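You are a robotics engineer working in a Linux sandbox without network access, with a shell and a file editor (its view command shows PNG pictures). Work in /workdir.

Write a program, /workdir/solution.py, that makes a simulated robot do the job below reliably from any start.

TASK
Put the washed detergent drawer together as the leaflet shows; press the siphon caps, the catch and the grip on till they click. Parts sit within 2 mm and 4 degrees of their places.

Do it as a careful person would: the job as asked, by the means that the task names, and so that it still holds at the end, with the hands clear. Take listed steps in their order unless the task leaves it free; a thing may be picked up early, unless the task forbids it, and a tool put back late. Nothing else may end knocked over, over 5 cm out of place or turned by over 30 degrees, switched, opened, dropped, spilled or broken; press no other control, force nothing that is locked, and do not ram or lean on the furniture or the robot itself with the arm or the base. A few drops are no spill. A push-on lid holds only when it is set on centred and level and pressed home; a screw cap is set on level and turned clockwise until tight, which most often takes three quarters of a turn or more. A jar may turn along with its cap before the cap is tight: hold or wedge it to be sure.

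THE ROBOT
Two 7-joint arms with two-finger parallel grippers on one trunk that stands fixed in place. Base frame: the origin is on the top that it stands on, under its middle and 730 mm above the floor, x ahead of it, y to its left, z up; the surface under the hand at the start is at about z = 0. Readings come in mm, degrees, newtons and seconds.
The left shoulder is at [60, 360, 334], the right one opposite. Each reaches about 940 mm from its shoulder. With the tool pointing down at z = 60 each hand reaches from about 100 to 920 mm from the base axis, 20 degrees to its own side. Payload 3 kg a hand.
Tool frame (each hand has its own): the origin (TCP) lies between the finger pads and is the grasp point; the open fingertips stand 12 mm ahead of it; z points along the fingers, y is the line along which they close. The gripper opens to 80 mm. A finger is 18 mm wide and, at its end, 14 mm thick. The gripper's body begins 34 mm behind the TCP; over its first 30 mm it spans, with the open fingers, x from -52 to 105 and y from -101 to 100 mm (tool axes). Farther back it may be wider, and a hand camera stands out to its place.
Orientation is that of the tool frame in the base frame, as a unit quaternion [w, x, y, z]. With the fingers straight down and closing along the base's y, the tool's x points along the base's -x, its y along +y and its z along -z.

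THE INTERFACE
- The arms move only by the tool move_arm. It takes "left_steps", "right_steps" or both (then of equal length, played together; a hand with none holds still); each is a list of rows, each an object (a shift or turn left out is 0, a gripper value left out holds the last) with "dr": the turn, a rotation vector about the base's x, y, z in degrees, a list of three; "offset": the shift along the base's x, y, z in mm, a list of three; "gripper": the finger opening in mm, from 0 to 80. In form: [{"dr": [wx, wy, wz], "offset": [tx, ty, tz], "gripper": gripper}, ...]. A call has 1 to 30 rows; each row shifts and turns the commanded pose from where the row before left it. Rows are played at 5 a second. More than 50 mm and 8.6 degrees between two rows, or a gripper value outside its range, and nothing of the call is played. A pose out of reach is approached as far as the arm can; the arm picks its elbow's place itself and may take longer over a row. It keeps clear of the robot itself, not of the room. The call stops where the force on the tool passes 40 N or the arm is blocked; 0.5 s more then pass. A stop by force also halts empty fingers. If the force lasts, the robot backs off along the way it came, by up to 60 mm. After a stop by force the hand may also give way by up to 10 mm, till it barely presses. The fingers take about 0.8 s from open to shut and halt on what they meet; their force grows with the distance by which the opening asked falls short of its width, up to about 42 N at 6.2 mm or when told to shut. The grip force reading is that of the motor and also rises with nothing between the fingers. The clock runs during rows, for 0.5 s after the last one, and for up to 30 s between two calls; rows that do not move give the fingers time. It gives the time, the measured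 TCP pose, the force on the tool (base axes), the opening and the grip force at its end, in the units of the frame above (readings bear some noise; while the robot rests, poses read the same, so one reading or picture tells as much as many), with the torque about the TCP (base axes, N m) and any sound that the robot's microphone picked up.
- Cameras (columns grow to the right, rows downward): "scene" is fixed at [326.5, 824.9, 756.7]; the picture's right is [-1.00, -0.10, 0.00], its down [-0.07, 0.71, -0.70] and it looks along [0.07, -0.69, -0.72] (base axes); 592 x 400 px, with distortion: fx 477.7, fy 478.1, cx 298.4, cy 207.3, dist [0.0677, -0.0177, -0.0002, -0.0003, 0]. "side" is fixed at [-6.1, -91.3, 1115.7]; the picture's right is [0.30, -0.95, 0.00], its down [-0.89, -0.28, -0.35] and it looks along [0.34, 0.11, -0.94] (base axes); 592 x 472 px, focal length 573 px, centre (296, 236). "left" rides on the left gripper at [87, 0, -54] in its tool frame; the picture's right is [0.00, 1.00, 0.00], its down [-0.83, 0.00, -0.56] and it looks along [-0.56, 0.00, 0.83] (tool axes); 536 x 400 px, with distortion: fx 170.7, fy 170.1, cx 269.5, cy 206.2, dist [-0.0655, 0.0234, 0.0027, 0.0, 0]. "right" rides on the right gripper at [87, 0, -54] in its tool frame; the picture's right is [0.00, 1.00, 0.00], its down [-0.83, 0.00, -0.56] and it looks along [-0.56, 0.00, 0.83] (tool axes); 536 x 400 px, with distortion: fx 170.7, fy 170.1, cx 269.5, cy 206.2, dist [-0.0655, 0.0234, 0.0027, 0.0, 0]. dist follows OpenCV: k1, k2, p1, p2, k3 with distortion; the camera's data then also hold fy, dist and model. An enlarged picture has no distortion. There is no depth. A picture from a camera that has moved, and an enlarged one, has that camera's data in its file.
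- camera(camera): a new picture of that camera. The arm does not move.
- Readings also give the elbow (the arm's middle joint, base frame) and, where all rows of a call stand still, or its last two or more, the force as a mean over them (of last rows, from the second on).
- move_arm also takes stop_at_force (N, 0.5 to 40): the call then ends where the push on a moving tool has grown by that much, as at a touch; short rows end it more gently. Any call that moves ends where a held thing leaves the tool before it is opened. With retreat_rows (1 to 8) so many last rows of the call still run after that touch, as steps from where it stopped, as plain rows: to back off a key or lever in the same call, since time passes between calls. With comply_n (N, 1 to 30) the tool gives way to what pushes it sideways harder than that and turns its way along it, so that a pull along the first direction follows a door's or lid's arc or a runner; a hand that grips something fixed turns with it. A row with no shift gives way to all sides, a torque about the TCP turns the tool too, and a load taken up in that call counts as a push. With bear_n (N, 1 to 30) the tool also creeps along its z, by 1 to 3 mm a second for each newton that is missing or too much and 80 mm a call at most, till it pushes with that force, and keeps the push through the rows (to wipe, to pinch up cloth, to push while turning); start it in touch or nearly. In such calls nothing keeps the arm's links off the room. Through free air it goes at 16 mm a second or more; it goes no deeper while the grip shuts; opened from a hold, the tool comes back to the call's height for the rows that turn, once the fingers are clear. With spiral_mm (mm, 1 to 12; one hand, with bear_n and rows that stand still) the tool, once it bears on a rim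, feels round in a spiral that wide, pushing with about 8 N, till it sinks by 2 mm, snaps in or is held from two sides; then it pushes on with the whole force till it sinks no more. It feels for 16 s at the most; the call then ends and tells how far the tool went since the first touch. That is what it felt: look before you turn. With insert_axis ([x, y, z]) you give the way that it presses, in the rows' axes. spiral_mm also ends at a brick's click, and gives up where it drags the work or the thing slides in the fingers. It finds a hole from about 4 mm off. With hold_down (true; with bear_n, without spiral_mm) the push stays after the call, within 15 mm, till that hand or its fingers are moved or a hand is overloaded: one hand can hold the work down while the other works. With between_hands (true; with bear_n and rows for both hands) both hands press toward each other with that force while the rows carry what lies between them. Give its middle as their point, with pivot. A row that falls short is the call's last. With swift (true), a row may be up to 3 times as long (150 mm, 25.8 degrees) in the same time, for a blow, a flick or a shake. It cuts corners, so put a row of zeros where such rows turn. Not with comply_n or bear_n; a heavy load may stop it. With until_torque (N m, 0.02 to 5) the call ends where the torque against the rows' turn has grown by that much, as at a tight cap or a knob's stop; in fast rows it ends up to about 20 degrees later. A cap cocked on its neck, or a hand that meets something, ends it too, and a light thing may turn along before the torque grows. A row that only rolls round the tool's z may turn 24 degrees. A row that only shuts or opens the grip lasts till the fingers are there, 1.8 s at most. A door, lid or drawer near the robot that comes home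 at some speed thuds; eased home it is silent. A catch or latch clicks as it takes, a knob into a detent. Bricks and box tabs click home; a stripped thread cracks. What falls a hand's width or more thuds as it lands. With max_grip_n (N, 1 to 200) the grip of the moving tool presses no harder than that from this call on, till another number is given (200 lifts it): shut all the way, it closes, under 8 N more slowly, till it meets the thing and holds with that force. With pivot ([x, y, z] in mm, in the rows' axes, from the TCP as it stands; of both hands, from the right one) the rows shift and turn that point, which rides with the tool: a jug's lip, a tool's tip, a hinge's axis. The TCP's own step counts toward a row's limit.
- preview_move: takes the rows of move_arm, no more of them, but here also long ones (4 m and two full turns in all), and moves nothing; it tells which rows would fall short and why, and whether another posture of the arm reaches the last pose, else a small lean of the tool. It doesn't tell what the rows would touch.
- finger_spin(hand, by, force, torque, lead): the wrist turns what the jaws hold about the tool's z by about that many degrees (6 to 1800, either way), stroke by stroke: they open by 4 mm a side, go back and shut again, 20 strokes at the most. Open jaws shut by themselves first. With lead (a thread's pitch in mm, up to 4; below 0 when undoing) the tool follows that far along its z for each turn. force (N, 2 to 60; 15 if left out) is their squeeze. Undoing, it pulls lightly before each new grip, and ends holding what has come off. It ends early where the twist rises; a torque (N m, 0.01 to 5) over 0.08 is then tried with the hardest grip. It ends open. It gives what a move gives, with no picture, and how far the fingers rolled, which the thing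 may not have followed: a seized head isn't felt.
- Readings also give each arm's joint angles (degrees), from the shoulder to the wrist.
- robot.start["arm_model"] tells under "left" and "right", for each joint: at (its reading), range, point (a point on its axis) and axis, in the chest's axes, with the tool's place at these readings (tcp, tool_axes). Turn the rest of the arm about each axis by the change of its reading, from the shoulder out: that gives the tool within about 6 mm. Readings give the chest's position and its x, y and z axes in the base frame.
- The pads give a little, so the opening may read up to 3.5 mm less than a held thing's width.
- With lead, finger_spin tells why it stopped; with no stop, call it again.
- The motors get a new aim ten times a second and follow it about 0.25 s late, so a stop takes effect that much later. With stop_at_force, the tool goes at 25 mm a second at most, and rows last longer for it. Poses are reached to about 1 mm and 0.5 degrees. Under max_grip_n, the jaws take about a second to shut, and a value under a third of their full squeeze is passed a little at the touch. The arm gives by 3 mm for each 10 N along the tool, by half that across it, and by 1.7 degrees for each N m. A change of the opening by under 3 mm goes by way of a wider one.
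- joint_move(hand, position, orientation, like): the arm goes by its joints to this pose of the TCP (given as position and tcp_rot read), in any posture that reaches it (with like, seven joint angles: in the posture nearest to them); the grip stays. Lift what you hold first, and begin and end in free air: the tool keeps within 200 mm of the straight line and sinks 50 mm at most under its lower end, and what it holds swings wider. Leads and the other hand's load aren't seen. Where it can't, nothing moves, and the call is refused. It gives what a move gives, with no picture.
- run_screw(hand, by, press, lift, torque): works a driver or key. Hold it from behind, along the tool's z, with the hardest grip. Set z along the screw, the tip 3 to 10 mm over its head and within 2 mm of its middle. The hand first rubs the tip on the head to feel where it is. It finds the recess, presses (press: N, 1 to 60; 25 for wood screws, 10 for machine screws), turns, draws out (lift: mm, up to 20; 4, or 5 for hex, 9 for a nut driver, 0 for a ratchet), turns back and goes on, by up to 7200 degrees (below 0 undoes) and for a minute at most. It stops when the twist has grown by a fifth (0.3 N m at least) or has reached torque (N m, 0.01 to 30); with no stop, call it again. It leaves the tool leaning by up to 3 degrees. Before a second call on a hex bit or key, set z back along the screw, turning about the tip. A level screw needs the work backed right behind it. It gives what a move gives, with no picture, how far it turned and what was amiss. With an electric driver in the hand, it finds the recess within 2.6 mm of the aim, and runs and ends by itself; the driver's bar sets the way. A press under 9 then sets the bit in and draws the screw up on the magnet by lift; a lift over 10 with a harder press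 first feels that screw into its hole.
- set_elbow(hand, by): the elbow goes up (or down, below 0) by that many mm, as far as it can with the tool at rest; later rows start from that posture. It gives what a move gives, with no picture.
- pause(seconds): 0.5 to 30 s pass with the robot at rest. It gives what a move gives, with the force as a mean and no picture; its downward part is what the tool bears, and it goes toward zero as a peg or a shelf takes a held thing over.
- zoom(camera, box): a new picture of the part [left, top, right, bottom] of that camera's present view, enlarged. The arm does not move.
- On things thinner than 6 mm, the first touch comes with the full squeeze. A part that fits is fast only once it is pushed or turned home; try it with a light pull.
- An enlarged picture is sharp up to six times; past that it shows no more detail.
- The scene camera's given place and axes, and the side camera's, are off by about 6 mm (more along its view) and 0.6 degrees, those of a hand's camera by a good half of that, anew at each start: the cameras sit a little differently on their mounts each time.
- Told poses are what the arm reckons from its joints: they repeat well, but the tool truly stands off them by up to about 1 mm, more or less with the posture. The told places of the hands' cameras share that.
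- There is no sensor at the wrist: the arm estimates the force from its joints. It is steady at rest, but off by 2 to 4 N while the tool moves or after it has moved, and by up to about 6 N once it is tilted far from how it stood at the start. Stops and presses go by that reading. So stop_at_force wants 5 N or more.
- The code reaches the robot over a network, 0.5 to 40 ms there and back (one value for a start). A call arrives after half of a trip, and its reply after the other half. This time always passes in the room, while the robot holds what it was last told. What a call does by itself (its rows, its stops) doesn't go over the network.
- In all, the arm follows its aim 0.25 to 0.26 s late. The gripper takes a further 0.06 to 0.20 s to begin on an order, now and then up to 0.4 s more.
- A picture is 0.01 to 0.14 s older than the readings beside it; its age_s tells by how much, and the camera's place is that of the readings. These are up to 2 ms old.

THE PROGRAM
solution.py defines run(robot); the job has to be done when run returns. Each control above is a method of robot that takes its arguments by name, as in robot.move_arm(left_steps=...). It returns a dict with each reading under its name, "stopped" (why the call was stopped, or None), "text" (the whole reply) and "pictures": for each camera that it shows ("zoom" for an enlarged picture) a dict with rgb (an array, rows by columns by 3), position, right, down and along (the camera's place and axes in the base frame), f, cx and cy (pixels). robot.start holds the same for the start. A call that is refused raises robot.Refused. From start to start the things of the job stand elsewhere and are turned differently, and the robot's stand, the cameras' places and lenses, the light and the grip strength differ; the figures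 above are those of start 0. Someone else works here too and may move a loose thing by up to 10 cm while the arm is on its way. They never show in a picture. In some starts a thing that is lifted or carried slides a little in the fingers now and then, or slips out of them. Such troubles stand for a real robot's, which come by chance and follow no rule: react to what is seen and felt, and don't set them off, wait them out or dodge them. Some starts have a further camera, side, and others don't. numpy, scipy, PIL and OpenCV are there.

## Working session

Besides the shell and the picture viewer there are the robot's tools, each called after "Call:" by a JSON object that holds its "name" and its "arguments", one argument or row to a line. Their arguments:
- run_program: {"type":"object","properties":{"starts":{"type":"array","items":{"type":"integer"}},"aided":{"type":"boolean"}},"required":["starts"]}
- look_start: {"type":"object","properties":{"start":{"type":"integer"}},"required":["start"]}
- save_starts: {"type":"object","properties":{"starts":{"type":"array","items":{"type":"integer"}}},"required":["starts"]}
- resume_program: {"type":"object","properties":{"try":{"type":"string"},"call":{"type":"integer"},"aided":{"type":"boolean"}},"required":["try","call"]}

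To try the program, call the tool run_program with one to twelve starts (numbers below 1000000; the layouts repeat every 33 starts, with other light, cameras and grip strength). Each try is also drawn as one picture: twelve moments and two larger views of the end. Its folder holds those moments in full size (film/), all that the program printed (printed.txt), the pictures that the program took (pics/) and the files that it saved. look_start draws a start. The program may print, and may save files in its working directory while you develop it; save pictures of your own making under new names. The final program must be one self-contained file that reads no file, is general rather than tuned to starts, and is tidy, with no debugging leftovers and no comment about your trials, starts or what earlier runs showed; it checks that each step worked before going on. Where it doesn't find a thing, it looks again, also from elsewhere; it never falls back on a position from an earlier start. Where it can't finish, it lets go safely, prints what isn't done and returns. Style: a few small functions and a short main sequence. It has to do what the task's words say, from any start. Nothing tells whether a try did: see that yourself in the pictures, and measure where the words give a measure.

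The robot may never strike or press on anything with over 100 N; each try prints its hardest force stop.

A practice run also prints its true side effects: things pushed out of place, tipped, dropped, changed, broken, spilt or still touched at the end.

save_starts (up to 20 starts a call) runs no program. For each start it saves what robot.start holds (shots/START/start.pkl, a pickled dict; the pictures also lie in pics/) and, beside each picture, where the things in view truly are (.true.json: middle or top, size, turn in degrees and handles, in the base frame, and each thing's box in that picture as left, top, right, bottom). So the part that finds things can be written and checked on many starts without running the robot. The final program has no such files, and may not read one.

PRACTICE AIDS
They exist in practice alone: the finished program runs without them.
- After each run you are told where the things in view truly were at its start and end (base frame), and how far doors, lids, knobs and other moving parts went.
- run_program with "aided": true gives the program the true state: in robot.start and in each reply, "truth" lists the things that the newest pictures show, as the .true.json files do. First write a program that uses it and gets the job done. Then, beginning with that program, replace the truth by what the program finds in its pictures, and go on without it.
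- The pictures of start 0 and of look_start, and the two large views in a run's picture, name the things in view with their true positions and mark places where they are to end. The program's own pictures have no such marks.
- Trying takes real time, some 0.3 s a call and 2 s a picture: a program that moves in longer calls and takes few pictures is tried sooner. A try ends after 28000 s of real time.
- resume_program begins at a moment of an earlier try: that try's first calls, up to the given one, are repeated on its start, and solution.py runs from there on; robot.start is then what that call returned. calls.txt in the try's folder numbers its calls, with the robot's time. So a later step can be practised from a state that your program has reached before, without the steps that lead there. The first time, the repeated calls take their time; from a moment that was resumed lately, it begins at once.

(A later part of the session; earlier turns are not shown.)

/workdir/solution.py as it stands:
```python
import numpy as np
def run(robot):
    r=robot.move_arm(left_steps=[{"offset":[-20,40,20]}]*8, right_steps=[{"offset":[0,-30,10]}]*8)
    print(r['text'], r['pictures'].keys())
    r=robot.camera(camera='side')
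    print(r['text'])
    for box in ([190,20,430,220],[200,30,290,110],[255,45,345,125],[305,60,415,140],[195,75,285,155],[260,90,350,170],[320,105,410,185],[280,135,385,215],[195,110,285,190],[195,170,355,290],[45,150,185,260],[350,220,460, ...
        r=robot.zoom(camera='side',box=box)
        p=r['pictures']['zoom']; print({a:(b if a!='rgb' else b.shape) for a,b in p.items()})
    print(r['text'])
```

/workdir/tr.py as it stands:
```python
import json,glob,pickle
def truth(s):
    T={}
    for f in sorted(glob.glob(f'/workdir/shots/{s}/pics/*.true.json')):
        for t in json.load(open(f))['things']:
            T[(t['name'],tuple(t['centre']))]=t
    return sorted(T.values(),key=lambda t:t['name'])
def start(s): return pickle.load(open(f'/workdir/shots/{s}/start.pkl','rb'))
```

```bash
cd /workdir; ls runs runs/003_start0 runs/003_start0/pics; head -30 runs/003_start0/printed.txt; cat runs/003_start0/calls.txt
```

```text
runs:
003_start0

runs/003_start0:
calls.txt
film
film.png
pics
printed.txt
solution.py

runs/003_start0/pics:
000_left.json
000_left.png
000_right.json
000_right.png
000_scene.json
000_scene.png
000_side.json
000_side.png
002_side.json
002_side.png
003_zoom.json
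003_zoom.png
004_zoom.json
004_zoom.png
005_zoom.json
005_zoom.png
006_zoom.json
006_zoom.png
007_zoom.json
007_zoom.png
008_zoom.json
008_zoom.png
009_zoom.json
009_zoom.png
010_zoom.json
010_zoom.png
011_zoom.json
011_zoom.png
012_zoom.json
012_zoom.png
013_zoom.json
013_zoom.png
014_zoom.json
014_zoom.png
015_zoom.json
015_zoom.png
t: 2.3
left_position: [467.4, 573.8, 429.5]
left_tcp_rot: [0.0, 0.0, 1.0, -0.001]
left_ft_force: [0.7, 0.7, -0.9]
left_wrist_torque: [-0.14, 0.04, 0.18]
left_grip_width: 79.9
left_gripper_force: 0.1
left_joint angles: [-10.6, -18.8, -14.9, 123.6, -4.9, 74.7, -23.5]
left_elbow: [30.0, 376.3, 658.9]
right_position: [517.3, -488.9, 401.9]
right_tcp_rot: [0.0, 0.0, 1.0, 0.001]
right_ft_force: [0.8, 2.6, 0.4]
right_wrist_torque: [-0.19, 0.05, 0.06]
right_grip_width: 79.9
right_gripper_force: 0.1
right_joint angles: [-3.2, -15.3, -11.4, 124.6, -3.1, 70.4, -13.2]
right_elbow: [54.0, -376.1, 660.0]
left joints allow a turn about the tool's z of: [230.0, -150.0]
right joints allow a turn about the tool's z of: [130.0, -200.0]
chest position: [0.2, -0.1, 334.0]
chest axes: [[1.0, 0.0001, 0.0], [-0.0001, 1.0, 0.0], [0.0, 0.0, 1.0]] dict_keys([])
taken
{'position': array([  -6.1,  -91.3, 1115.7]), 'right': array([ 0.3009, -0.9537,  0.    ]), 'down': array([-0.8926, -0.2816, -0.352 ]), 'along': array([ 0.3357,  0.1059, -0.936 ]), 'f': 1352.2, 'cx': 263.0, 'cy': 509.8, 'age_s': 0.106, 'rgb': (472, 592, 3)}
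{'position': array([  -6.1,  -91.3, 1115.7]), 'right': array([ 0.3009, -0.9537,  0.    ]), 'down': array([-0.8926, -0.2816, -0.352 ]), 'along': array([ 0.3357,  0.1059, -0.936 ]), 'f': 3380.4, 'cx': 596.9, 'cy': 1215.4, 'age_s': 0.102, 'rgb': (472, 592, 3)}
{'position': array([  -6.1,  -91.3, 1115.7]), 'right': array([ 0.3009, -0.9537,  0.    ]), 'down': array([-0.8926, -0.2816, -0.352 ]), 'along': array([ 0.3357,  0.1059, -0.936 ]), 'f': 3380.4, 'cx': 272.4, 'cy': 1126.9, 'age_s': 0.099, 'rgb': (472, 592, 3)}
{'position': array([  -6.1,  -91.3, 1115.7]), 'right': array([ 0.3009, -0.9537,  0.    ]), 'down': array([-0.8926, -0.2816, -0.352 ]), 'along': array([ 0.3357,  0.1059, -0.936 ]), 'f': 3083.5, 'cx': -48.4, 'cy': 967.9, 'age_s': 0.096, 'rgb': (472, 592, 3)}
{'position': array([  -6.1,  -91.3, 1115.7]), 'right': array([ 0.3009, -0.9537,  0.    ]), 'down': array([-0.8926, -0.2816, -0.352 ]), 'along': array([ 0.3357,  0.1059, -0.936 ]), 'f': 3380.4, 'cx': 626.4, 'cy': 949.9, 'age_s': 0.102, 'rgb': (472, 592, 3)}
{'position': array([  -6.1,  -91.3, 1115.7]), 'right': array([ 0.3009, -0.9537,  0.    ]), 'down': array([-0.8926, -0.2816, -0.352 ]), 'along': array([ 0.3357,  0.1059, -0.936 ]), 'f': 3380.4, 'cx': 242.9, 'cy': 861.4, 'age_s': 0.122, 'rgb': (472, 592, 3)}
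{'position': array([  -6.1,  -91.3, 1115.7]), 'right': array([ 0.3009, -0.9537,  0.    ]), 'down': array([-0.8926, -0.2816, -0.352 ]), 'along': array([ 0.3357,  0.1059, -0.936 ]), 'f': 3380.4, 'cx': -111.1, 'cy': 772.9, 'age_s': 0.119, 'rgb': (472, 592, 3)}
{'position': array([  -6.1,  -91.3, 1115.7]), 'right': array([ 0.3009, -0.9537,  0.    ]), 'down': array([-0.8926, -0.2816, -0.352 ]), 'along': array([ 0.3357,  0.1059, -0.936 ]), 'f': 3230.3, 'cx': 90.2, 'cy': 579.9, 'age_s': 0.106, 'rgb': (472, 592, 3)}
1 2.3 s move_arm
2 2.3 s camera
3 2.4 s zoom
4 2.4 s zoom
5 2.4 s zoom
6 2.4 s zoom
7 2.5 s zoom
8 2.5 s zoom
9 2.5 s zoom
10 2.5 s zoom
11 2.6 s zoom
12 2.6 s zoom
13 2.6 s zoom
14 2.7 s zoom
15 2.7 s zoom
```

```bash
cd /workdir; cat > mont.py <<'E'
import sys,cv2,numpy as np
def mont(files,out,cols=3,scale=1.0,label=True):
    ims=[cv2.imread(f) if isinstance(f,str) else f for f in files]
    h=max(i.shape[0] for i in ims); w=max(i.shape[1] for i in ims)
    o=[]
    for f,i in zip(files,ims):
        c=np.zeros((h,w,3),np.uint8); c[:i.shape[0],:i.shape[1]]=i
        c=cv2.resize(c,None,fx=scale,fy=scale,interpolation=cv2.INTER_AREA if scale<1 else cv2.INTER_CUBIC)
        if label and isinstance(f,str): cv2.putText(c,f.split('/')[-1][:-4],(3,14),0,0.45,(0,255,255),1)
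        o.append(c)
    while len(o)%cols: o.append(np.zeros_like(o[0]))
    cv2.imwrite(out,np.vstack([np.hstack(o[i:i+cols]) for i in range(0,len(o),cols)]))
if __name__=='__main__':
    mont(sys.argv[4:],sys.argv[1],int(sys.argv[2]),float(sys.argv[3]))
E
python3 mont.py pics/m.png 3 1 runs/003_start0/pics/00[3-9]_zoom.png runs/003_start0/pics/01[01]_zoom.png
```

```text
(no output)
```

View /workdir/pics/m.png

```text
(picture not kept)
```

```bash
cd /workdir; python3 mont.py pics/m.png 2 1 runs/003_start0/pics/01[2-5]_zoom.png
cat > geo.py <<'E'
import numpy as np
def project(p,P):
    P=np.asarray(P,float)-np.asarray(p['position']); x=P@np.asarray(p['right']); y=P@np.asarray(p['down']); z=P@np.asarray(p['along'])
    x=x/z;y=y/z
    if 'dist' in p:
        k1,k2,p1,p2,k3=p['dist']; r2=x*x+y*y; k=1+k1*r2+k2*r2*r2+k3*r2**3
        x,y=x*k+2*p1*x*y+p2*(r2+2*x*x),y*k+p1*(r2+2*y*y)+2*p2*x*y
    return np.stack([p['cx']+p['f']*x,p['cy']+p.get('fy',p['f'])*y],-1)
E
python3 -c "
from tr import *; from geo import *; from mont import mont
import numpy as np, cv2
ims=[]
for s in range(33):
    L=[t for t in truth(s) if t['name']=='leaflet'][0]; a=np.radians(L['yaw']); ex=np.array([np.cos(a),np.sin(a),0]); ey=np.array([-ex[1],ex[0],0])
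    c=np.array(L['centre']); up=ey*193+np.array([0,0,265]); up/=np.linalg.norm(up)
    u,v=np.meshgrid(np.arange(0,220,0.8),np.arange(-50,-170,-0.8))
    P=c+u[...,None]*ex+v[...,None]*up
    ps=start(s)['pictures']; print(s,ps['scene']['position'],ps['scene']['f'],ps['side']['position'] if 'side' in ps else None, start(s)['left_position'],start(s)['right_position'])
    p=min((ps[k] for k in ('scene','side') if k in ps),key=lambda p:p['position'][0]+abs(p['position'][1]))
    q=project(p,P).astype(np.float32)
    im=cv2.remap(p['rgb'][:,:,::-1].copy(),q[...,0],q[...,1],cv2.INTER_CUBIC); cv2.putText(im,str(s),(3,14),0,0.5,(0,255,255),1); ims.append(im)
mont(ims,'pics/m2.png',6)
"
```

```text
0 [326.5 824.9 756.7] 477.7 [  -6.1  -91.3 1115.7] [627.5, 253.1, 268.9] [517.7, -249.2, 321.9]
1 [-92.8  -4.6 889.4] 234.7 [ 178.7  -23.3 1117.9] [530.9, 225.1, 306.1] [653.4, -228.0, 312.3]
2 [494.1 581.9 713.9] 461.6 [-182.6 -267.  1421.7] [557.3, -51.9, 272.3] [396.7, -334.2, 309.6]
3 [   1.9 -813.2  874.3] 433.9 [ 8.0000e-01 -8.1200e+01  1.1458e+03] [517.3, 24.0, 258.1] [417.8, -413.5, 356.8]
4 [ 284.  -655.6  658.6] 401.0 [ 76.9 773.5 811.3] [468.4, 322.6, 283.1] [641.9, -195.9, 288.8]
5 [-9.510e+01  5.000e-01  8.873e+02] 223.7 [ 184.5   45.  1122.2] [626.2, 304.3, 284.2] [477.2, -211.7, 355.6]
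6 [353.9 627.6 922.9] 351.6 [ 112.3   98.6 1102.6] [592.9, 198.7, 300.9] [615.4, -290.1, 268.1]
7 [  304.  -1180.4   839.9] 543.1 [  11.    -8.6 1125.7] [613.8, 225.9, 309.1] [578.6, -281.5, 260.3]
8 [ 86.8 812.  682.2] 441.5 [  13.1  100.8 1056.7] [508.1, 248.3, 314.0] [601.9, -175.1, 290.2]
9 [ 131.6 -722.2  757.3] 401.4 [ -34.8   21.2 1019.7] [541.9, 32.3, 273.2] [465.2, -399.6, 305.1]
10 [167.2 683.1 710.4] 465.2 [  89.2   39.9 1068.1] [513.5, 166.5, 332.6] [579.7, -236.3, 266.2]
11 [455.5 611.  764.5] 379.6 [  26.8   68.  1078.9] [556.1, 63.3, 346.6] [496.1, -416.4, 249.6]
12 [179.2 748.9 698.6] 410.6 [  60.2  -91.5 1085.9] [612.7, 78.3, 288.2] [531.6, -371.9, 250.0]
13 [ 272.8 -813.2  755.1] 426.7 [-1162.3  -866.9   588.9] [571.4, 150.1, 332.8] [585.1, -327.1, 316.3]
14 [  84.3 -685.7  797.2] 406.3 [  19.4  136.9 1047.8] [568.7, 186.4, 284.1] [543.5, -297.7, 333.2]
15 [109.6 825.1 689.3] 420.9 [ -21.7 -106.3 1094.1] [649.3, 255.3, 258.4] [665.4, -201.1, 303.8]
16 [  554.2 -1009.   1537.3] 543.8 [ 124.  -879.5  400.1] [547.5, 207.4, 265.0] [476.7, -193.8, 347.2]
17 [ 539.3 -859.5  612.7] 425.0 [ 127.2 -114.7 1070.4] [682.2, 131.9, 265.9] [694.5, -359.7, 265.1]
18 [257.5 811.6 802.1] 407.4 [   7.1  132.  1104. ] [487.5, 349.3, 286.2] [694.5, -359.9, 286.0]
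19 [   55.  -1057.8   674.8] 406.7 [ -13.2 -117.3 1171.3] [550.2, -101.7, 324.5] [412.4, -545.2, 358.2]
20 [  548.6 -1028.9   829.4] 543.8 [  18.1 -101.  1067.9] [551.8, 312.6, 283.5] [577.2, -219.8, 352.3]
21 [ 203.2 -725.8  726. ] 406.0 [  25.4   35.6 1110. ] [536.4, 257.3, 338.1] [538.3, -153.4, 269.9]
22 [ 648.5 -700.9  968.3] 392.2 [ -349.6 -1072.8   991.8] [602.4, -3.9, 258.8] [378.0, -411.3, 354.8]
23 [ 88.1 757.9 862.7] 543.8 [ -58.6   80.9 1095.6] [507.2, 282.3, 264.7] [584.5, -151.5, 322.8]
24 [ -47.3 -935.5  797.5] 378.1 [ 323. -557. 1464.] [534.4, -46.1, 323.3] [451.8, -493.6, 310.1]
25 [346.5 762.9 663.7] 445.6 [  23.5  111.9 1089. ] [554.1, 79.0, 310.9] [455.8, -271.2, 327.3]
26 [-265.6 -369.9  669.3] 500.0 [ -17.2   60.8 1023.1] [400.2, 476.2, 299.0] [484.8, 17.4, 297.6]
27 [210.1 640.7 856.1] 480.6 [ 193.6 -943.6  435.5] [542.7, 135.7, 306.6] [555.6, -355.2, 309.8]
28 [294.9 784.4 862.1] 444.7 [ -72.9  -35.7 1135.2] [640.8, 201.7, 259.4] [490.2, -298.7, 251.2]
29 [  530.8 -1207.2   942.9] 543.8 [  70.8 -165.2 1139. ] [570.2, -31.1, 309.6] [335.4, -434.3, 321.0]
30 [-107.5 -189.4  987.8] 363.7 [ -77.1  317.6 1453.2] [380.5, 459.6, 296.9] [639.6, 25.6, 334.3]
31 [ 371.5 -649.6  885.6] 383.3 [-5.3000e+00  6.0000e-01  1.0803e+03] [538.2, 152.4, 271.8] [530.6, -291.5, 336.3]
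32 [ 224.4 -781.6  617.8] 462.7 [ -30.3 -121.2 1002.3] [662.6, 220.6, 320.5] [584.4, -328.1, 326.4]
```

View /workdir/pics/m.png

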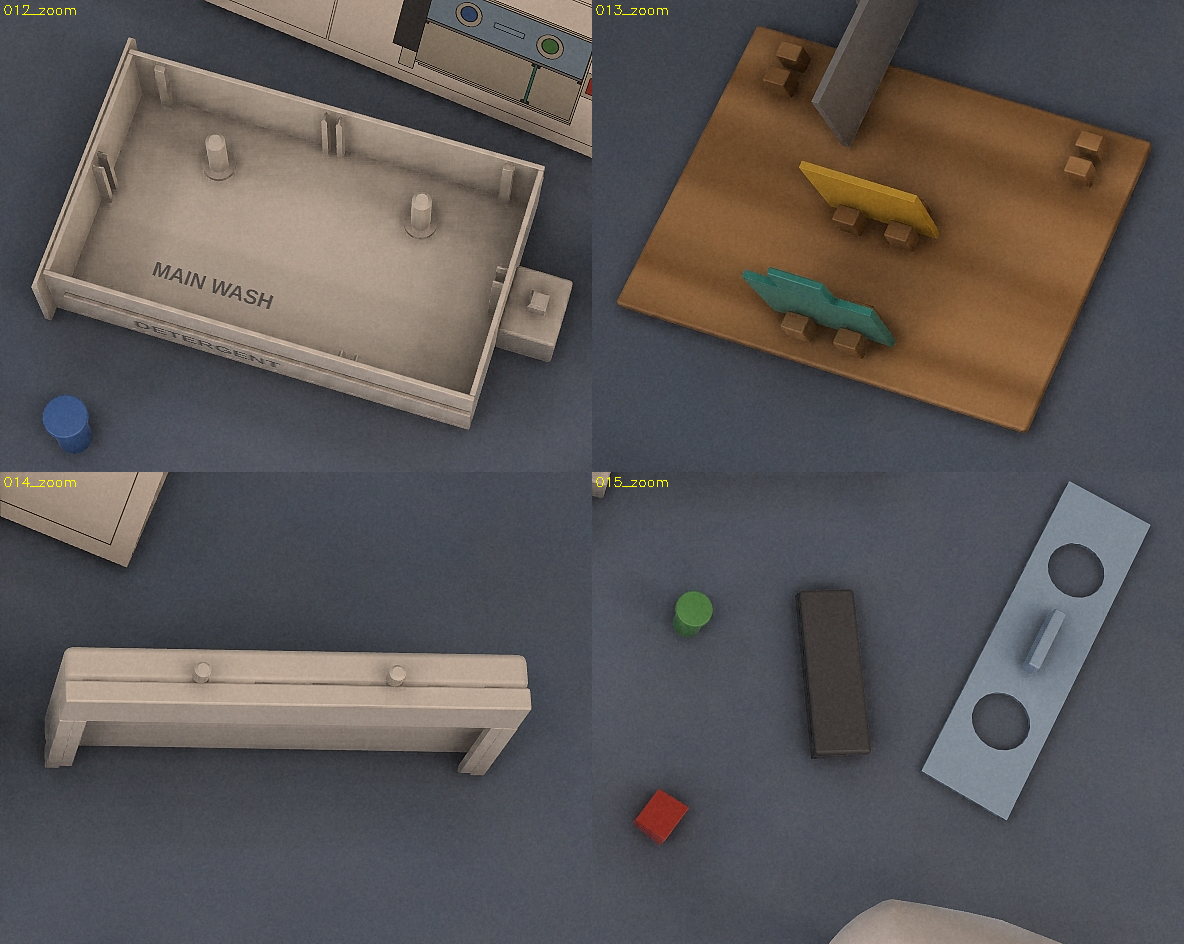

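View /workdir/pics/m2.png

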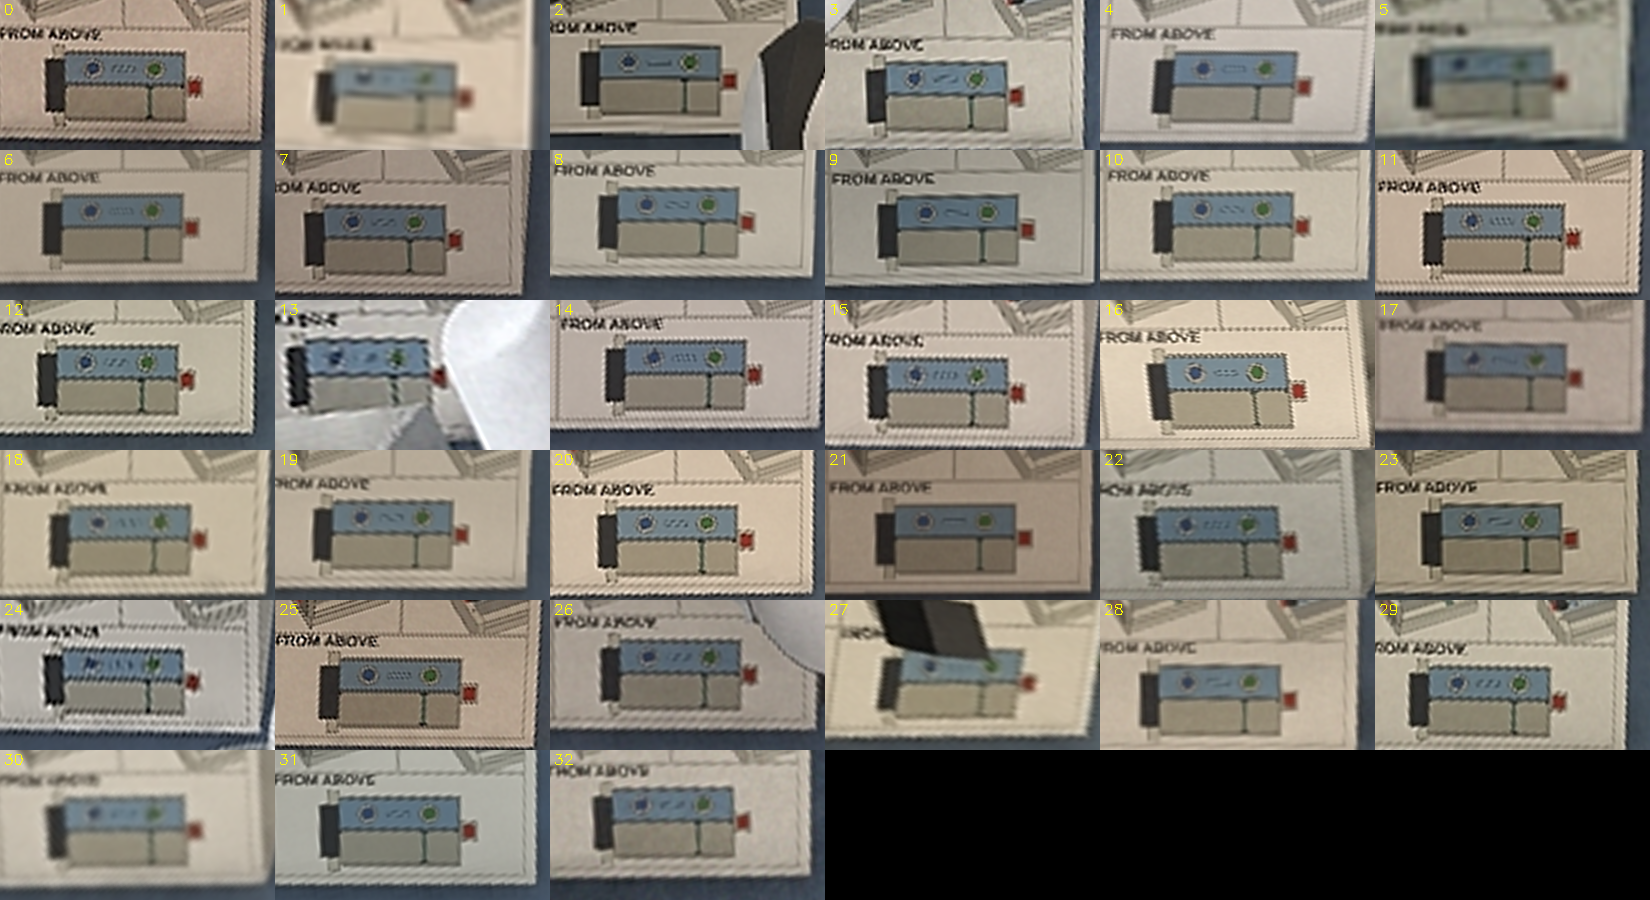

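```bash
cd /workdir; mkdir -p src; cat > src/probe_base.py <<'E'
import numpy as np, pickle, time
from scipy.spatial.transform import Rotation as Rot
def project(p,P):
    P=np.asarray(P,float)-np.asarray(p['position']); x=P@np.asarray(p['right']); y=P@np.asarray(p['down']); z=P@np.asarray(p['along'])
    x=x/z;y=y/z
    if 'dist' in p:
        k1,k2,p1,p2,k3=p['dist']; r2=x*x+y*y; k=1+k1*r2+k2*r2*r2+k3*r2**3
        x,y=x*k+2*p1*x*y+p2*(r2+2*x*x),y*k+p1*(r2+2*y*y)+2*p2*x*y
    return np.stack([p['cx']+p['f']*x,p['cy']+p.get('fy',p['f'])*y],-1)
def down(yaw,pitch=0,roll=0):
    return Rot.from_euler('z',yaw,degrees=True).as_matrix()@np.diag([-1.,1,-1])@Rot.from_euler('y',pitch,degrees=True).as_matrix()@Rot.from_euler('x',roll,degrees=True).as_matrix()
class B:
    def __init__(s,robot):
        s.r=robot; s.s=dict(robot.start); s.log=[]; s.cam={}; s.fixed={}
        for h,p in robot.start['pictures'].items():
            if h in('left','right'):
                P,R=s.pose(h); c=dict(p); c['position']=R.T@(p['position']-P)
                for k in('right','down','along'): c[k]=R.T@p[k]
                s.cam[h]=c
            else: s.fixed[h]=p
    def pose(s,h):
        q=s.s[h+'_tcp_rot']; return np.array(s.s[h+'_position']),Rot.from_quat([*q[1:],q[0]]).as_matrix()
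    def call(s,**k):
        r=s.r.move_arm(**k); s.s.update(r)
        if r['stopped']: print('STOP',r['stopped'])
        return r
    def go(s,h,P,R=None,g=None,step=45,rest=1,**k):
        p0,R0=s.pose(h); R=R0 if R is None else R
        d=np.array(P)-p0; w=Rot.from_matrix(R@R0.T).as_rotvec(degrees=True)
        n=max(1,int(np.ceil(max(np.linalg.norm(d)/step,np.linalg.norm(w)/8))))
        row={'offset':(d/n).tolist(),'dr':(w/n).tolist()}
        if g is not None: row['gripper']=g
        r=s.call(**{h+'_steps':[row]*n+[{}]*rest},**k)
        p1,R1=s.pose(h); print(h,'go',np.round(P,1),'err',np.round(p1-P,1),np.round(Rot.from_matrix(R1@R.T).as_rotvec(degrees=True),2),'q',s.s[h+'_joint angles'],'F',s.s[h+'_ft_force'])
        return r
    def view(s,h):
        if h in s.fixed: return s.fixed[h]
        P,R=s.pose(h); c=dict(s.cam[h]); c['position']=P+R@c['position']
        for k in('right','down','along'): c[k]=R@c[k]
        return c
    def shot(s,h,pts=None,tag=''):
        if pts is None: r=s.r.camera(camera=h); p=r['pictures'][h]
        else:
            c=s.view(h); q=project(c,pts); H,W=c['rgb'].shape[:2]
            lo=np.clip(q.min(0)-4,0,[W-12,H-12]); hi=np.clip(q.max(0)+4,lo+10,[W,H])
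            r=s.r.zoom(camera=h,box=[int(v) for v in(*lo,*hi)]); p=r['pictures']['zoom']
        s.log.append(dict(p,cam=h,tag=tag,state={k:v for k,v in s.s.items() if k.startswith(('left','right'))},truth=r.get('truth')))
        return p
    def aim(s,h,target,yaw,dist,pitch=0,off=0):
        R=down(yaw,pitch); c=s.cam[h]; a=np.radians(off); d=R@(c['along']*np.cos(a)+c['down']*np.sin(a))
        return np.array(target)-d*dist-R@c['position'],R
    def save(s): pickle.dump(s.log,open('log.pkl','wb'))
def corners(t,m=0):
    c=np.array([[a,b,d] for a in(-1,1) for b in(-1,1) for d in(-1,1)])*(np.array(t['size'])/2+m)
    return c@Rot.from_euler('z',t['yaw'],degrees=True).as_matrix().T+t['centre']
def cube(c,r): return corners(dict(centre=c,size=[2*r]*3,yaw=0))
def local(t,p): return Rot.from_euler('z',t['yaw'],degrees=True).as_matrix()@np.array(p,float)+[*t['centre'][:2],0]
E
cat > src/p1.py <<'E'
def run(robot):
    b=B(robot); T={}
    print(robot.start['truth'])
    for t in robot.start['truth']: T.setdefault(t['name'],t)
    body=T['detergent drawer body']
    b.go('left',b.pose('left')[0]+[0,0,80]); b.go('right',b.pose('right')[0]+[0,0,60])
    b.go('left',[400,500,400]); 
    b.go('right',[400,-200,300])
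    for yaw in (-90,0,90,180):
        b.go('right',[400,-200,200],down(yaw-45)); b.go('right',[400,-200,200],down(yaw))
        b.shot('scene',cube([400,-200,270],90),'hand')
    for c in('scene','side'): b.shot(c,cube([0,0,130],130),'pole')
    for yaw in (180,120,60,0,-60,-110):
        P,R=b.aim('right',local(body,[0,0,30]),yaw,210,0,-8); b.go('right',P,R)
        b.shot('right',None,'body'); b.shot('right',corners(body),'body')
        for x in(-110,-40,40,115): b.shot('right',np.array([local(body,[x+dx,y,z]) for dx in(-30,30) for y in(-75,75) for z in(0,55)]),'body')
    b.save()
E
cat src/probe_base.py src/p1.py > solution.py
```

```text
(no output)
```

Call:
{"name": "run_program", "arguments": {
  "starts": [9],
  "aided": true
}}

```text
start 9: the program ran to its end; ended at 39 s after 60 calls; force stops 0; side effects: none; picture: runs/004_start9/film.png
truly, at the start (base frame, mm): detergent drawer body middle [292.0, -27.0, 28.0], turned -5.0 degrees; long divider middle [225.0, 259.0, 26.0], turned 90.0 degrees; short divider middle [348.0, 325.0, 29.0], turned -90.0 degrees; liquid gate middle [288.0, 325.0, 37.0], turned -90.0 degrees; filling cover middle [335.0, -324.0, 11.0], turned -90.0 degrees; front panel middle [563.0, -237.0, 41.0], turned -41.0 degrees; siphon cap middle [444.0, -361.0, 20.0], turned 30.0 degrees; siphon cap middle [184.0, -443.0, 20.0], turned 173.0 degrees; pull grip middle [424.0, -243.0, 8.0], turned 3.0 degrees; release catch middle [138.0, -204.0, 15.0], turned -64.0 degrees; leaflet middle [625.0, 93.0, 133.0], turned -91.0 degrees
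truly, at the end (base frame, mm): detergent drawer body middle [292.0, -27.0, 28.0], turned -5.0 degrees; long divider middle [225.0, 259.0, 26.0], turned 90.0 degrees; short divider middle [348.0, 325.0, 29.0], turned -90.0 degrees; liquid gate middle [288.0, 325.0, 37.0], turned -90.0 degrees; filling cover middle [335.0, -324.0, 11.0], turned -90.0 degrees; front panel middle [563.0, -237.0, 41.0], turned -41.0 degrees; siphon cap middle [444.0, -361.0, 20.0], turned 30.0 degrees; siphon cap middle [184.0, -443.0, 20.0], turned 173.0 degrees; pull grip middle [424.0, -243.0, 8.0], turned 3.0 degrees; release catch middle [138.0, -204.0, 15.0], turned -64.0 degrees; leaflet middle [625.0, 93.0, 133.0], turned -91.0 degrees
0], 'size': [420.0, 193.0, 265.0], 'yaw': -91.0, 'tilt': 0, 'foot_top_z': [0.0, 265.0]}]
left go [541.9  32.3 353.2] err [ 0.  -0.1 -0.1] [0. 0. 0.] q [28.6, 5.2, 5.9, 108.8, -0.6, 66.0, 34.7] F [0.8, -0.1, 1.1]
right go [ 465.2 -399.5  365. ] err [-0.4 -0.2  0. ] [0. 0. 0.] q [-5.8, -26.2, 0.2, 140.4, 0.1, 65.8, -5.7] F [-0.9, 1.3, 0.8]
left go [400 500 400] err [-0.2 -0.2  0.3] [-0.    0.11  0.11] q [5.9, -38.0, -23.0, 141.2, -14.5, 75.1, -8.7] F [-0.8, -0.9, -0.1]
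right go [ 400 -200  300] err [-0.3 -0.3  0.5] [-0.11 -0.    0.  ] q [6.6, -29.9, 18.1, 151.8, 10.5, 57.2, 16.6] F [-3.0, 1.5, -2.2]
right go [ 400 -200  200] err [ 0.1 -0.1 -0.2] [ 0.17  0.19 -0.08] q [-44.8, -50.7, 74.0, 154.2, 57.9, 61.6, 118.7] F [-1.7, -0.5, -0.8]
right go [ 400 -200  200] err [0.6 0.1 0.3] [ 0.   -0.16 -0.  ] q [-40.4, -42.2, 70.4, 155.3, 50.9, 54.5, 78.5] F [-0.9, -1.2, -0.3]
right go [ 400 -200  200] err [-0.3 -0.2 -0.9] [ 0.36 -0.03 -0.03] q [-35.0, -34.5, 65.0, 156.5, 43.6, 48.7, 38.5] F [-2.3, 0.9, -1.1]
right go [ 400 -200  200] err [ 0.2 -0.3  0.3] [ 0.11 -0.34 -0.23] q [-27.5, -28.4, 57.3, 157.4, 34.9, 44.2, 0.1] F [-3.5, 0.6, -1.9]
right go [ 400 -200  200] err [0.3 0.  0. ] [-0.17 -0.19  0.28] q [-19.7, -24.0, 48.9, 158.0, 27.0, 41.5, -39.6] F [-2.2, 2.4, 0.4]
right go [ 400 -200  200] err [-0.3  0.   0.1] [0.   0.16 0.  ] q [-11.8, -21.2, 40.1, 158.3, 21.2, 40.2, -80.2] F [-1.8, 1.2, -2.1]
right go [ 400 -200  200] err [0.1 0.7 0.1] [-0.04 -0.11  0.08] q [-4.6, -19.4, 32.4, 158.6, 16.3, 39.1, -121.6] F [-2.1, 1.6, -0.6]
right go [ 400 -200  200] err [ 0.4  0.2 -0.1] [-0.   -0.23 -0.11] q [3.8, -18.1, 23.2, 159.0, 11.3, 38.2, -162.9] F [-2.7, -0.3, -0.5]
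right go [298.1 -27.5 165.3] err [-0.9  0.1 -0. ] [0.23 0.11 0.11] q [12.5, -8.0, 43.6, 154.3, 10.8, 31.8, -133.5] F [-1.0, -0.1, -1.0]
right go [294.6 -32.6 165.3] err [0.6 0.3 0.3] [ 0.02  0.26 -0.26] q [4.1, -10.6, 52.7, 154.9, 16.1, 32.6, -77.0] F [-2.4, 0.5, -1.5]
right go [288.5 -32.1 165.3] err [ 0.6 -0.8 -0. ] [ 0.06 -0.1   0.16] q [-4.4, -14.7, 63.3, 155.2, 24.1, 33.7, -22.5] F [-1.4, 0.5, -1.1]
right go [285.9 -26.5 165.3] err [-0.1  0.2  0.1] [-0.23  0.11  0.  ] q [-15.6, -22.4, 76.7, 153.2, 36.6, 38.4, 29.8] F [-1.9, 1.0, 0.2]
right go [289.4 -21.4 165.3] err [-0.5 -0.3  0.3] [-0.06 -0.1  -0.1 ] q [-22.2, -33.8, 83.8, 150.7, 50.2, 45.8, 80.5] F [-1.3, -0.9, 1.2]
right go [294.6 -21.4 165.3] err [-0.7  0.3 -0. ] [ 0.04 -0.25  0.05] q [-27.0, -57.8, 86.3, 147.8, 68.7, 64.8, 118.9] F [-2.5, 0.2, -0.9]
```

```bash
cd /workdir; ls runs/004_start9 ; ls runs/004_start9/pics/*.png | xargs -n1 basename | tr '\n' ' '; python3 mont.py pics/m.png 3 1 $(ls runs/004_start9/pics/*zoom.png | head -6)
```

```text
calls.txt
film
film.png
log.pkl
pics
printed.txt
solution.py
000_left.png 000_right.png 000_scene.png 000_side.png 009_zoom.png 013_zoom.png 016_zoom.png 020_zoom.png 021_zoom.png 022_zoom.png 024_right.png 025_zoom.png 026_zoom.png 027_zoom.png 028_zoom.png 029_zoom.png 032_right.png 033_zoom.png 034_zoom.png 035_zoom.png 036_zoom.png 037_zoom.png 039_right.png 040_zoom.png 041_zoom.png 042_zoom.png 043_zoom.png 044_zoom.png 046_right.png 047_zoom.png 048_zoom.png 049_zoom.png 050_zoom.png 052_zoom.png 054_right.png 055_zoom.png 056_zoom.png 057_zoom.png 058_zoom.png 059_zoom.png 061_right.png 062_zoom.png 063_zoom.png 064_zoom.png 065_zoom.png 066_zoom.png 
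```

View /workdir/pics/m.png

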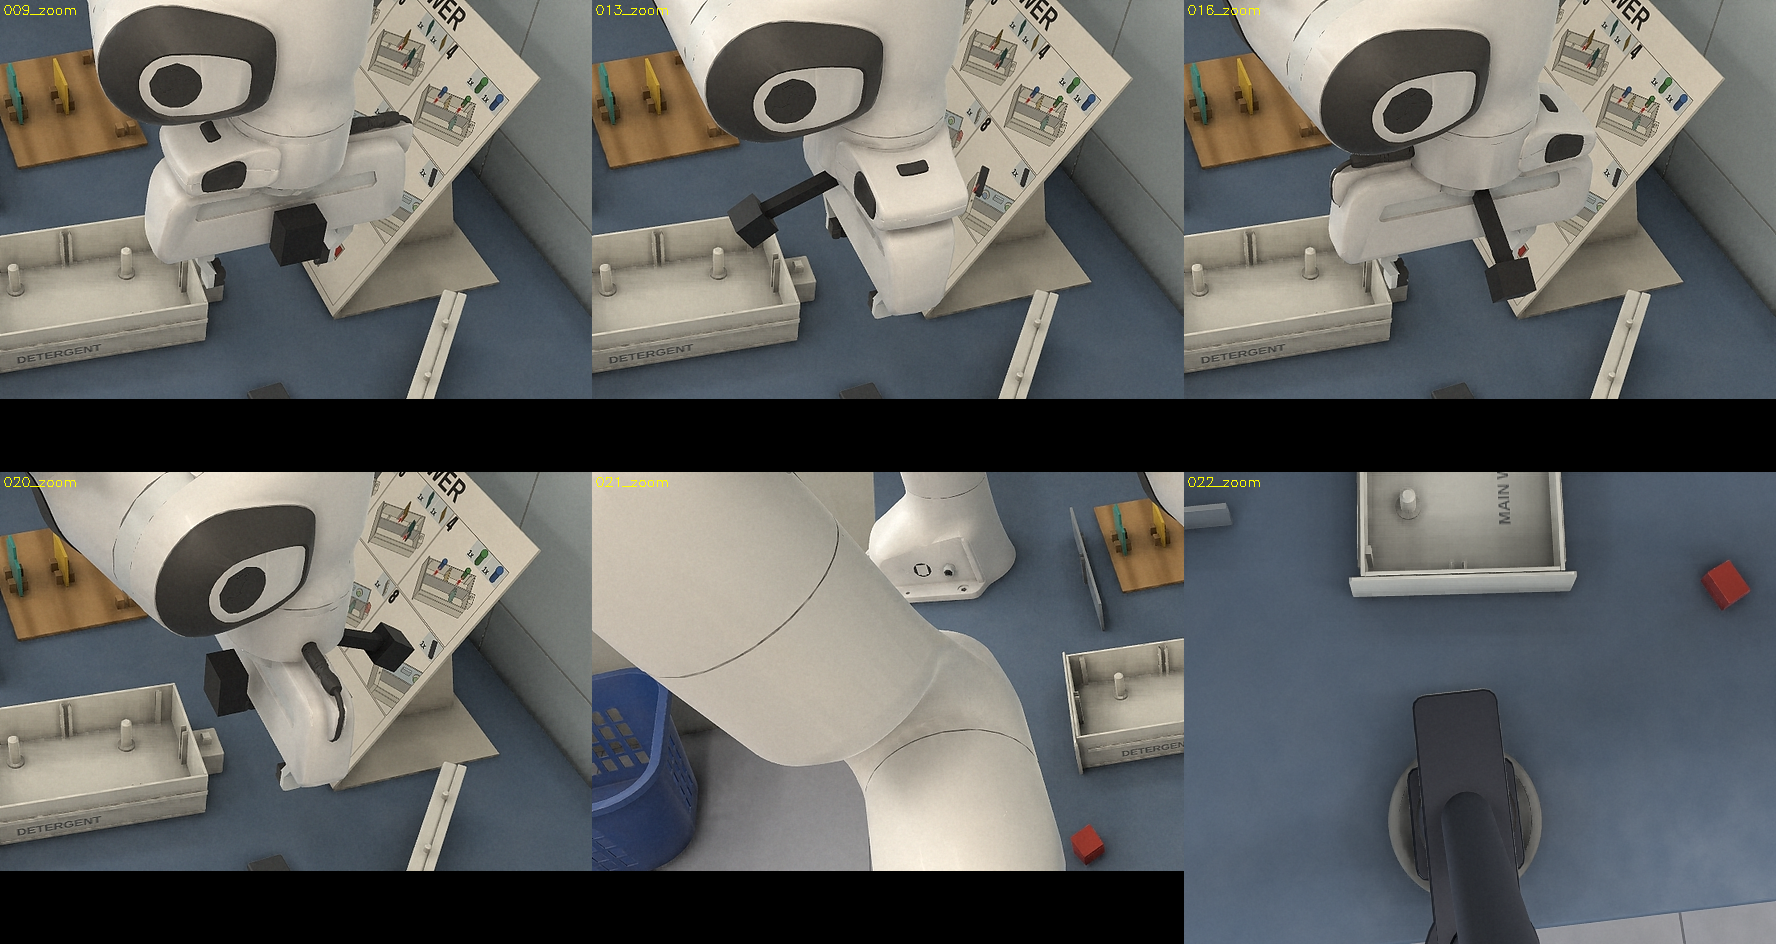

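```bash
cd /workdir; P=runs/004_start9/pics; python3 mont.py pics/m.png 3 1.15 $P/024_right.png $P/025_zoom.png $P/026_zoom.png $P/029_zoom.png $P/033_zoom.png $P/040_zoom.png $P/047_zoom.png $P/055_zoom.png $P/062_zoom.png
```

```text
(no output)
```

View /workdir/pics/m.png

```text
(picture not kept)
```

```bash
cd /workdir; sed -i "s/p1,R1=s.pose(h); print(h,'go'/p1,R1=s.pose(h)\n        if np.linalg.norm(p1-P)>2: print(h,'go'/" src/probe_base.py
cat > src/p2.py <<'E'
def orbit(b,h,t,tag,yaws,dist=230,off=15,parts=None):
    for yaw in yaws:
        P,R=b.aim(h,t['centre'],yaw,dist,0,off); P[2]=max(P[2],110)
        sh=np.array([60,360 if h=='left' else -360])
        if np.linalg.norm(P[:2]-sh)<270: continue
        b.go(h,P,R)
        b.shot(h,corners(t,3),tag)
        for p in parts or []: b.shot(h,cube(local(t,p[:3]),p[3]),tag)
def run(robot):
    b=B(robot); T={}
    for t in sorted(robot.start['truth'],key=lambda t:-t['centre'][0]): T.setdefault(t['name'],t)
    b.go('left',b.pose('left')[0]+[0,0,80]); b.go('right',b.pose('right')[0]+[0,0,80])
    b.go('left',[400,450,400]); b.go('right',[420,-350,300])
    if T['long divider']['centre'][0]>400:
        Y=[-140,-70,0,70,140]
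        orbit(b,'left',T['long divider'],'long',Y,parts=[(-100,0,25,28),(0,0,25,28),(50,0,25,28),(100,0,25,28)])
        for yaw in Y[::-1]:
            P,R=b.aim('left',T['short divider']['centre'],yaw,230,0,15); P[0]=max(P[0],340); b.go('left',P,R)
            b.shot('left',corners(T['short divider'],3),'short'); b.shot('left',corners(T['liquid gate'],3),'gate'); b.shot('left',None,'rack')
    else:
        Y=[-100,-30,40,110,180]
        orbit(b,'right',T['front panel'],'panel',Y,parts=[(0,-65,65,25),(0,65,65,25)],off=12,dist=220)
        orbit(b,'right',T['release catch'],'catch',Y[::-1])
        orbit(b,'right',T['filling cover'],'cover',Y,off=0,dist=200,parts=[(0,0,10,25)])
        orbit(b,'right',T['pull grip'],'grip',Y[::-1])
        orbit(b,'right',T['siphon cap'],'cap',Y)
        for n,z,dy in (('siphon cap',32,None),('release catch',22,0),('pull grip',14,90),('front panel',66,90)):
            t=T[n]; yaw=0 if dy is None else (t['yaw']+dy+80)%180-80
            b.go('right',[*t['centre'][:2],130],down(yaw),g=60); b.go('right',[*t['centre'][:2],z],step=25)
            r=b.call(right_steps=[{'gripper':0},{}]); print(n,yaw,r['right_grip_width'],r['right_gripper_force'])
            b.go('right',[*t['centre'][:2],200],step=25)
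            b.shot('right',cube(b.pose('right')[0]-[0,0,10],25),'held '+n)
            b.go('right',[380,-200,300],down(90))
            b.go('right',[350,-50,400],down(90,-105))
            P,R=b.pose('right'); r=max(t['size'])/2
            b.shot('scene',cube(P+R[:,2]*z*0.7,r*0.8),'under '+n); b.shot('side',cube(P+R[:,2]*z*0.5,r*0.8),'side '+n)
            if r>50:
                for sg in(-1,1): b.shot('scene',cube(P+R[:,2]*z*0.7+R[:,0]*sg*r*0.7,25),'under '+n)
            b.go('right',[380,-200,300],down(90))
            b.go('right',[*t['centre'][:2],200],down(yaw)); b.go('right',[*t['centre'][:2],z+1],step=25); b.call(right_steps=[{'gripper':60},{}]); b.go('right',[*t['centre'][:2],130])
    b.save()
E
cat src/probe_base.py src/p2.py > solution.py
```

```text
(no output)
```

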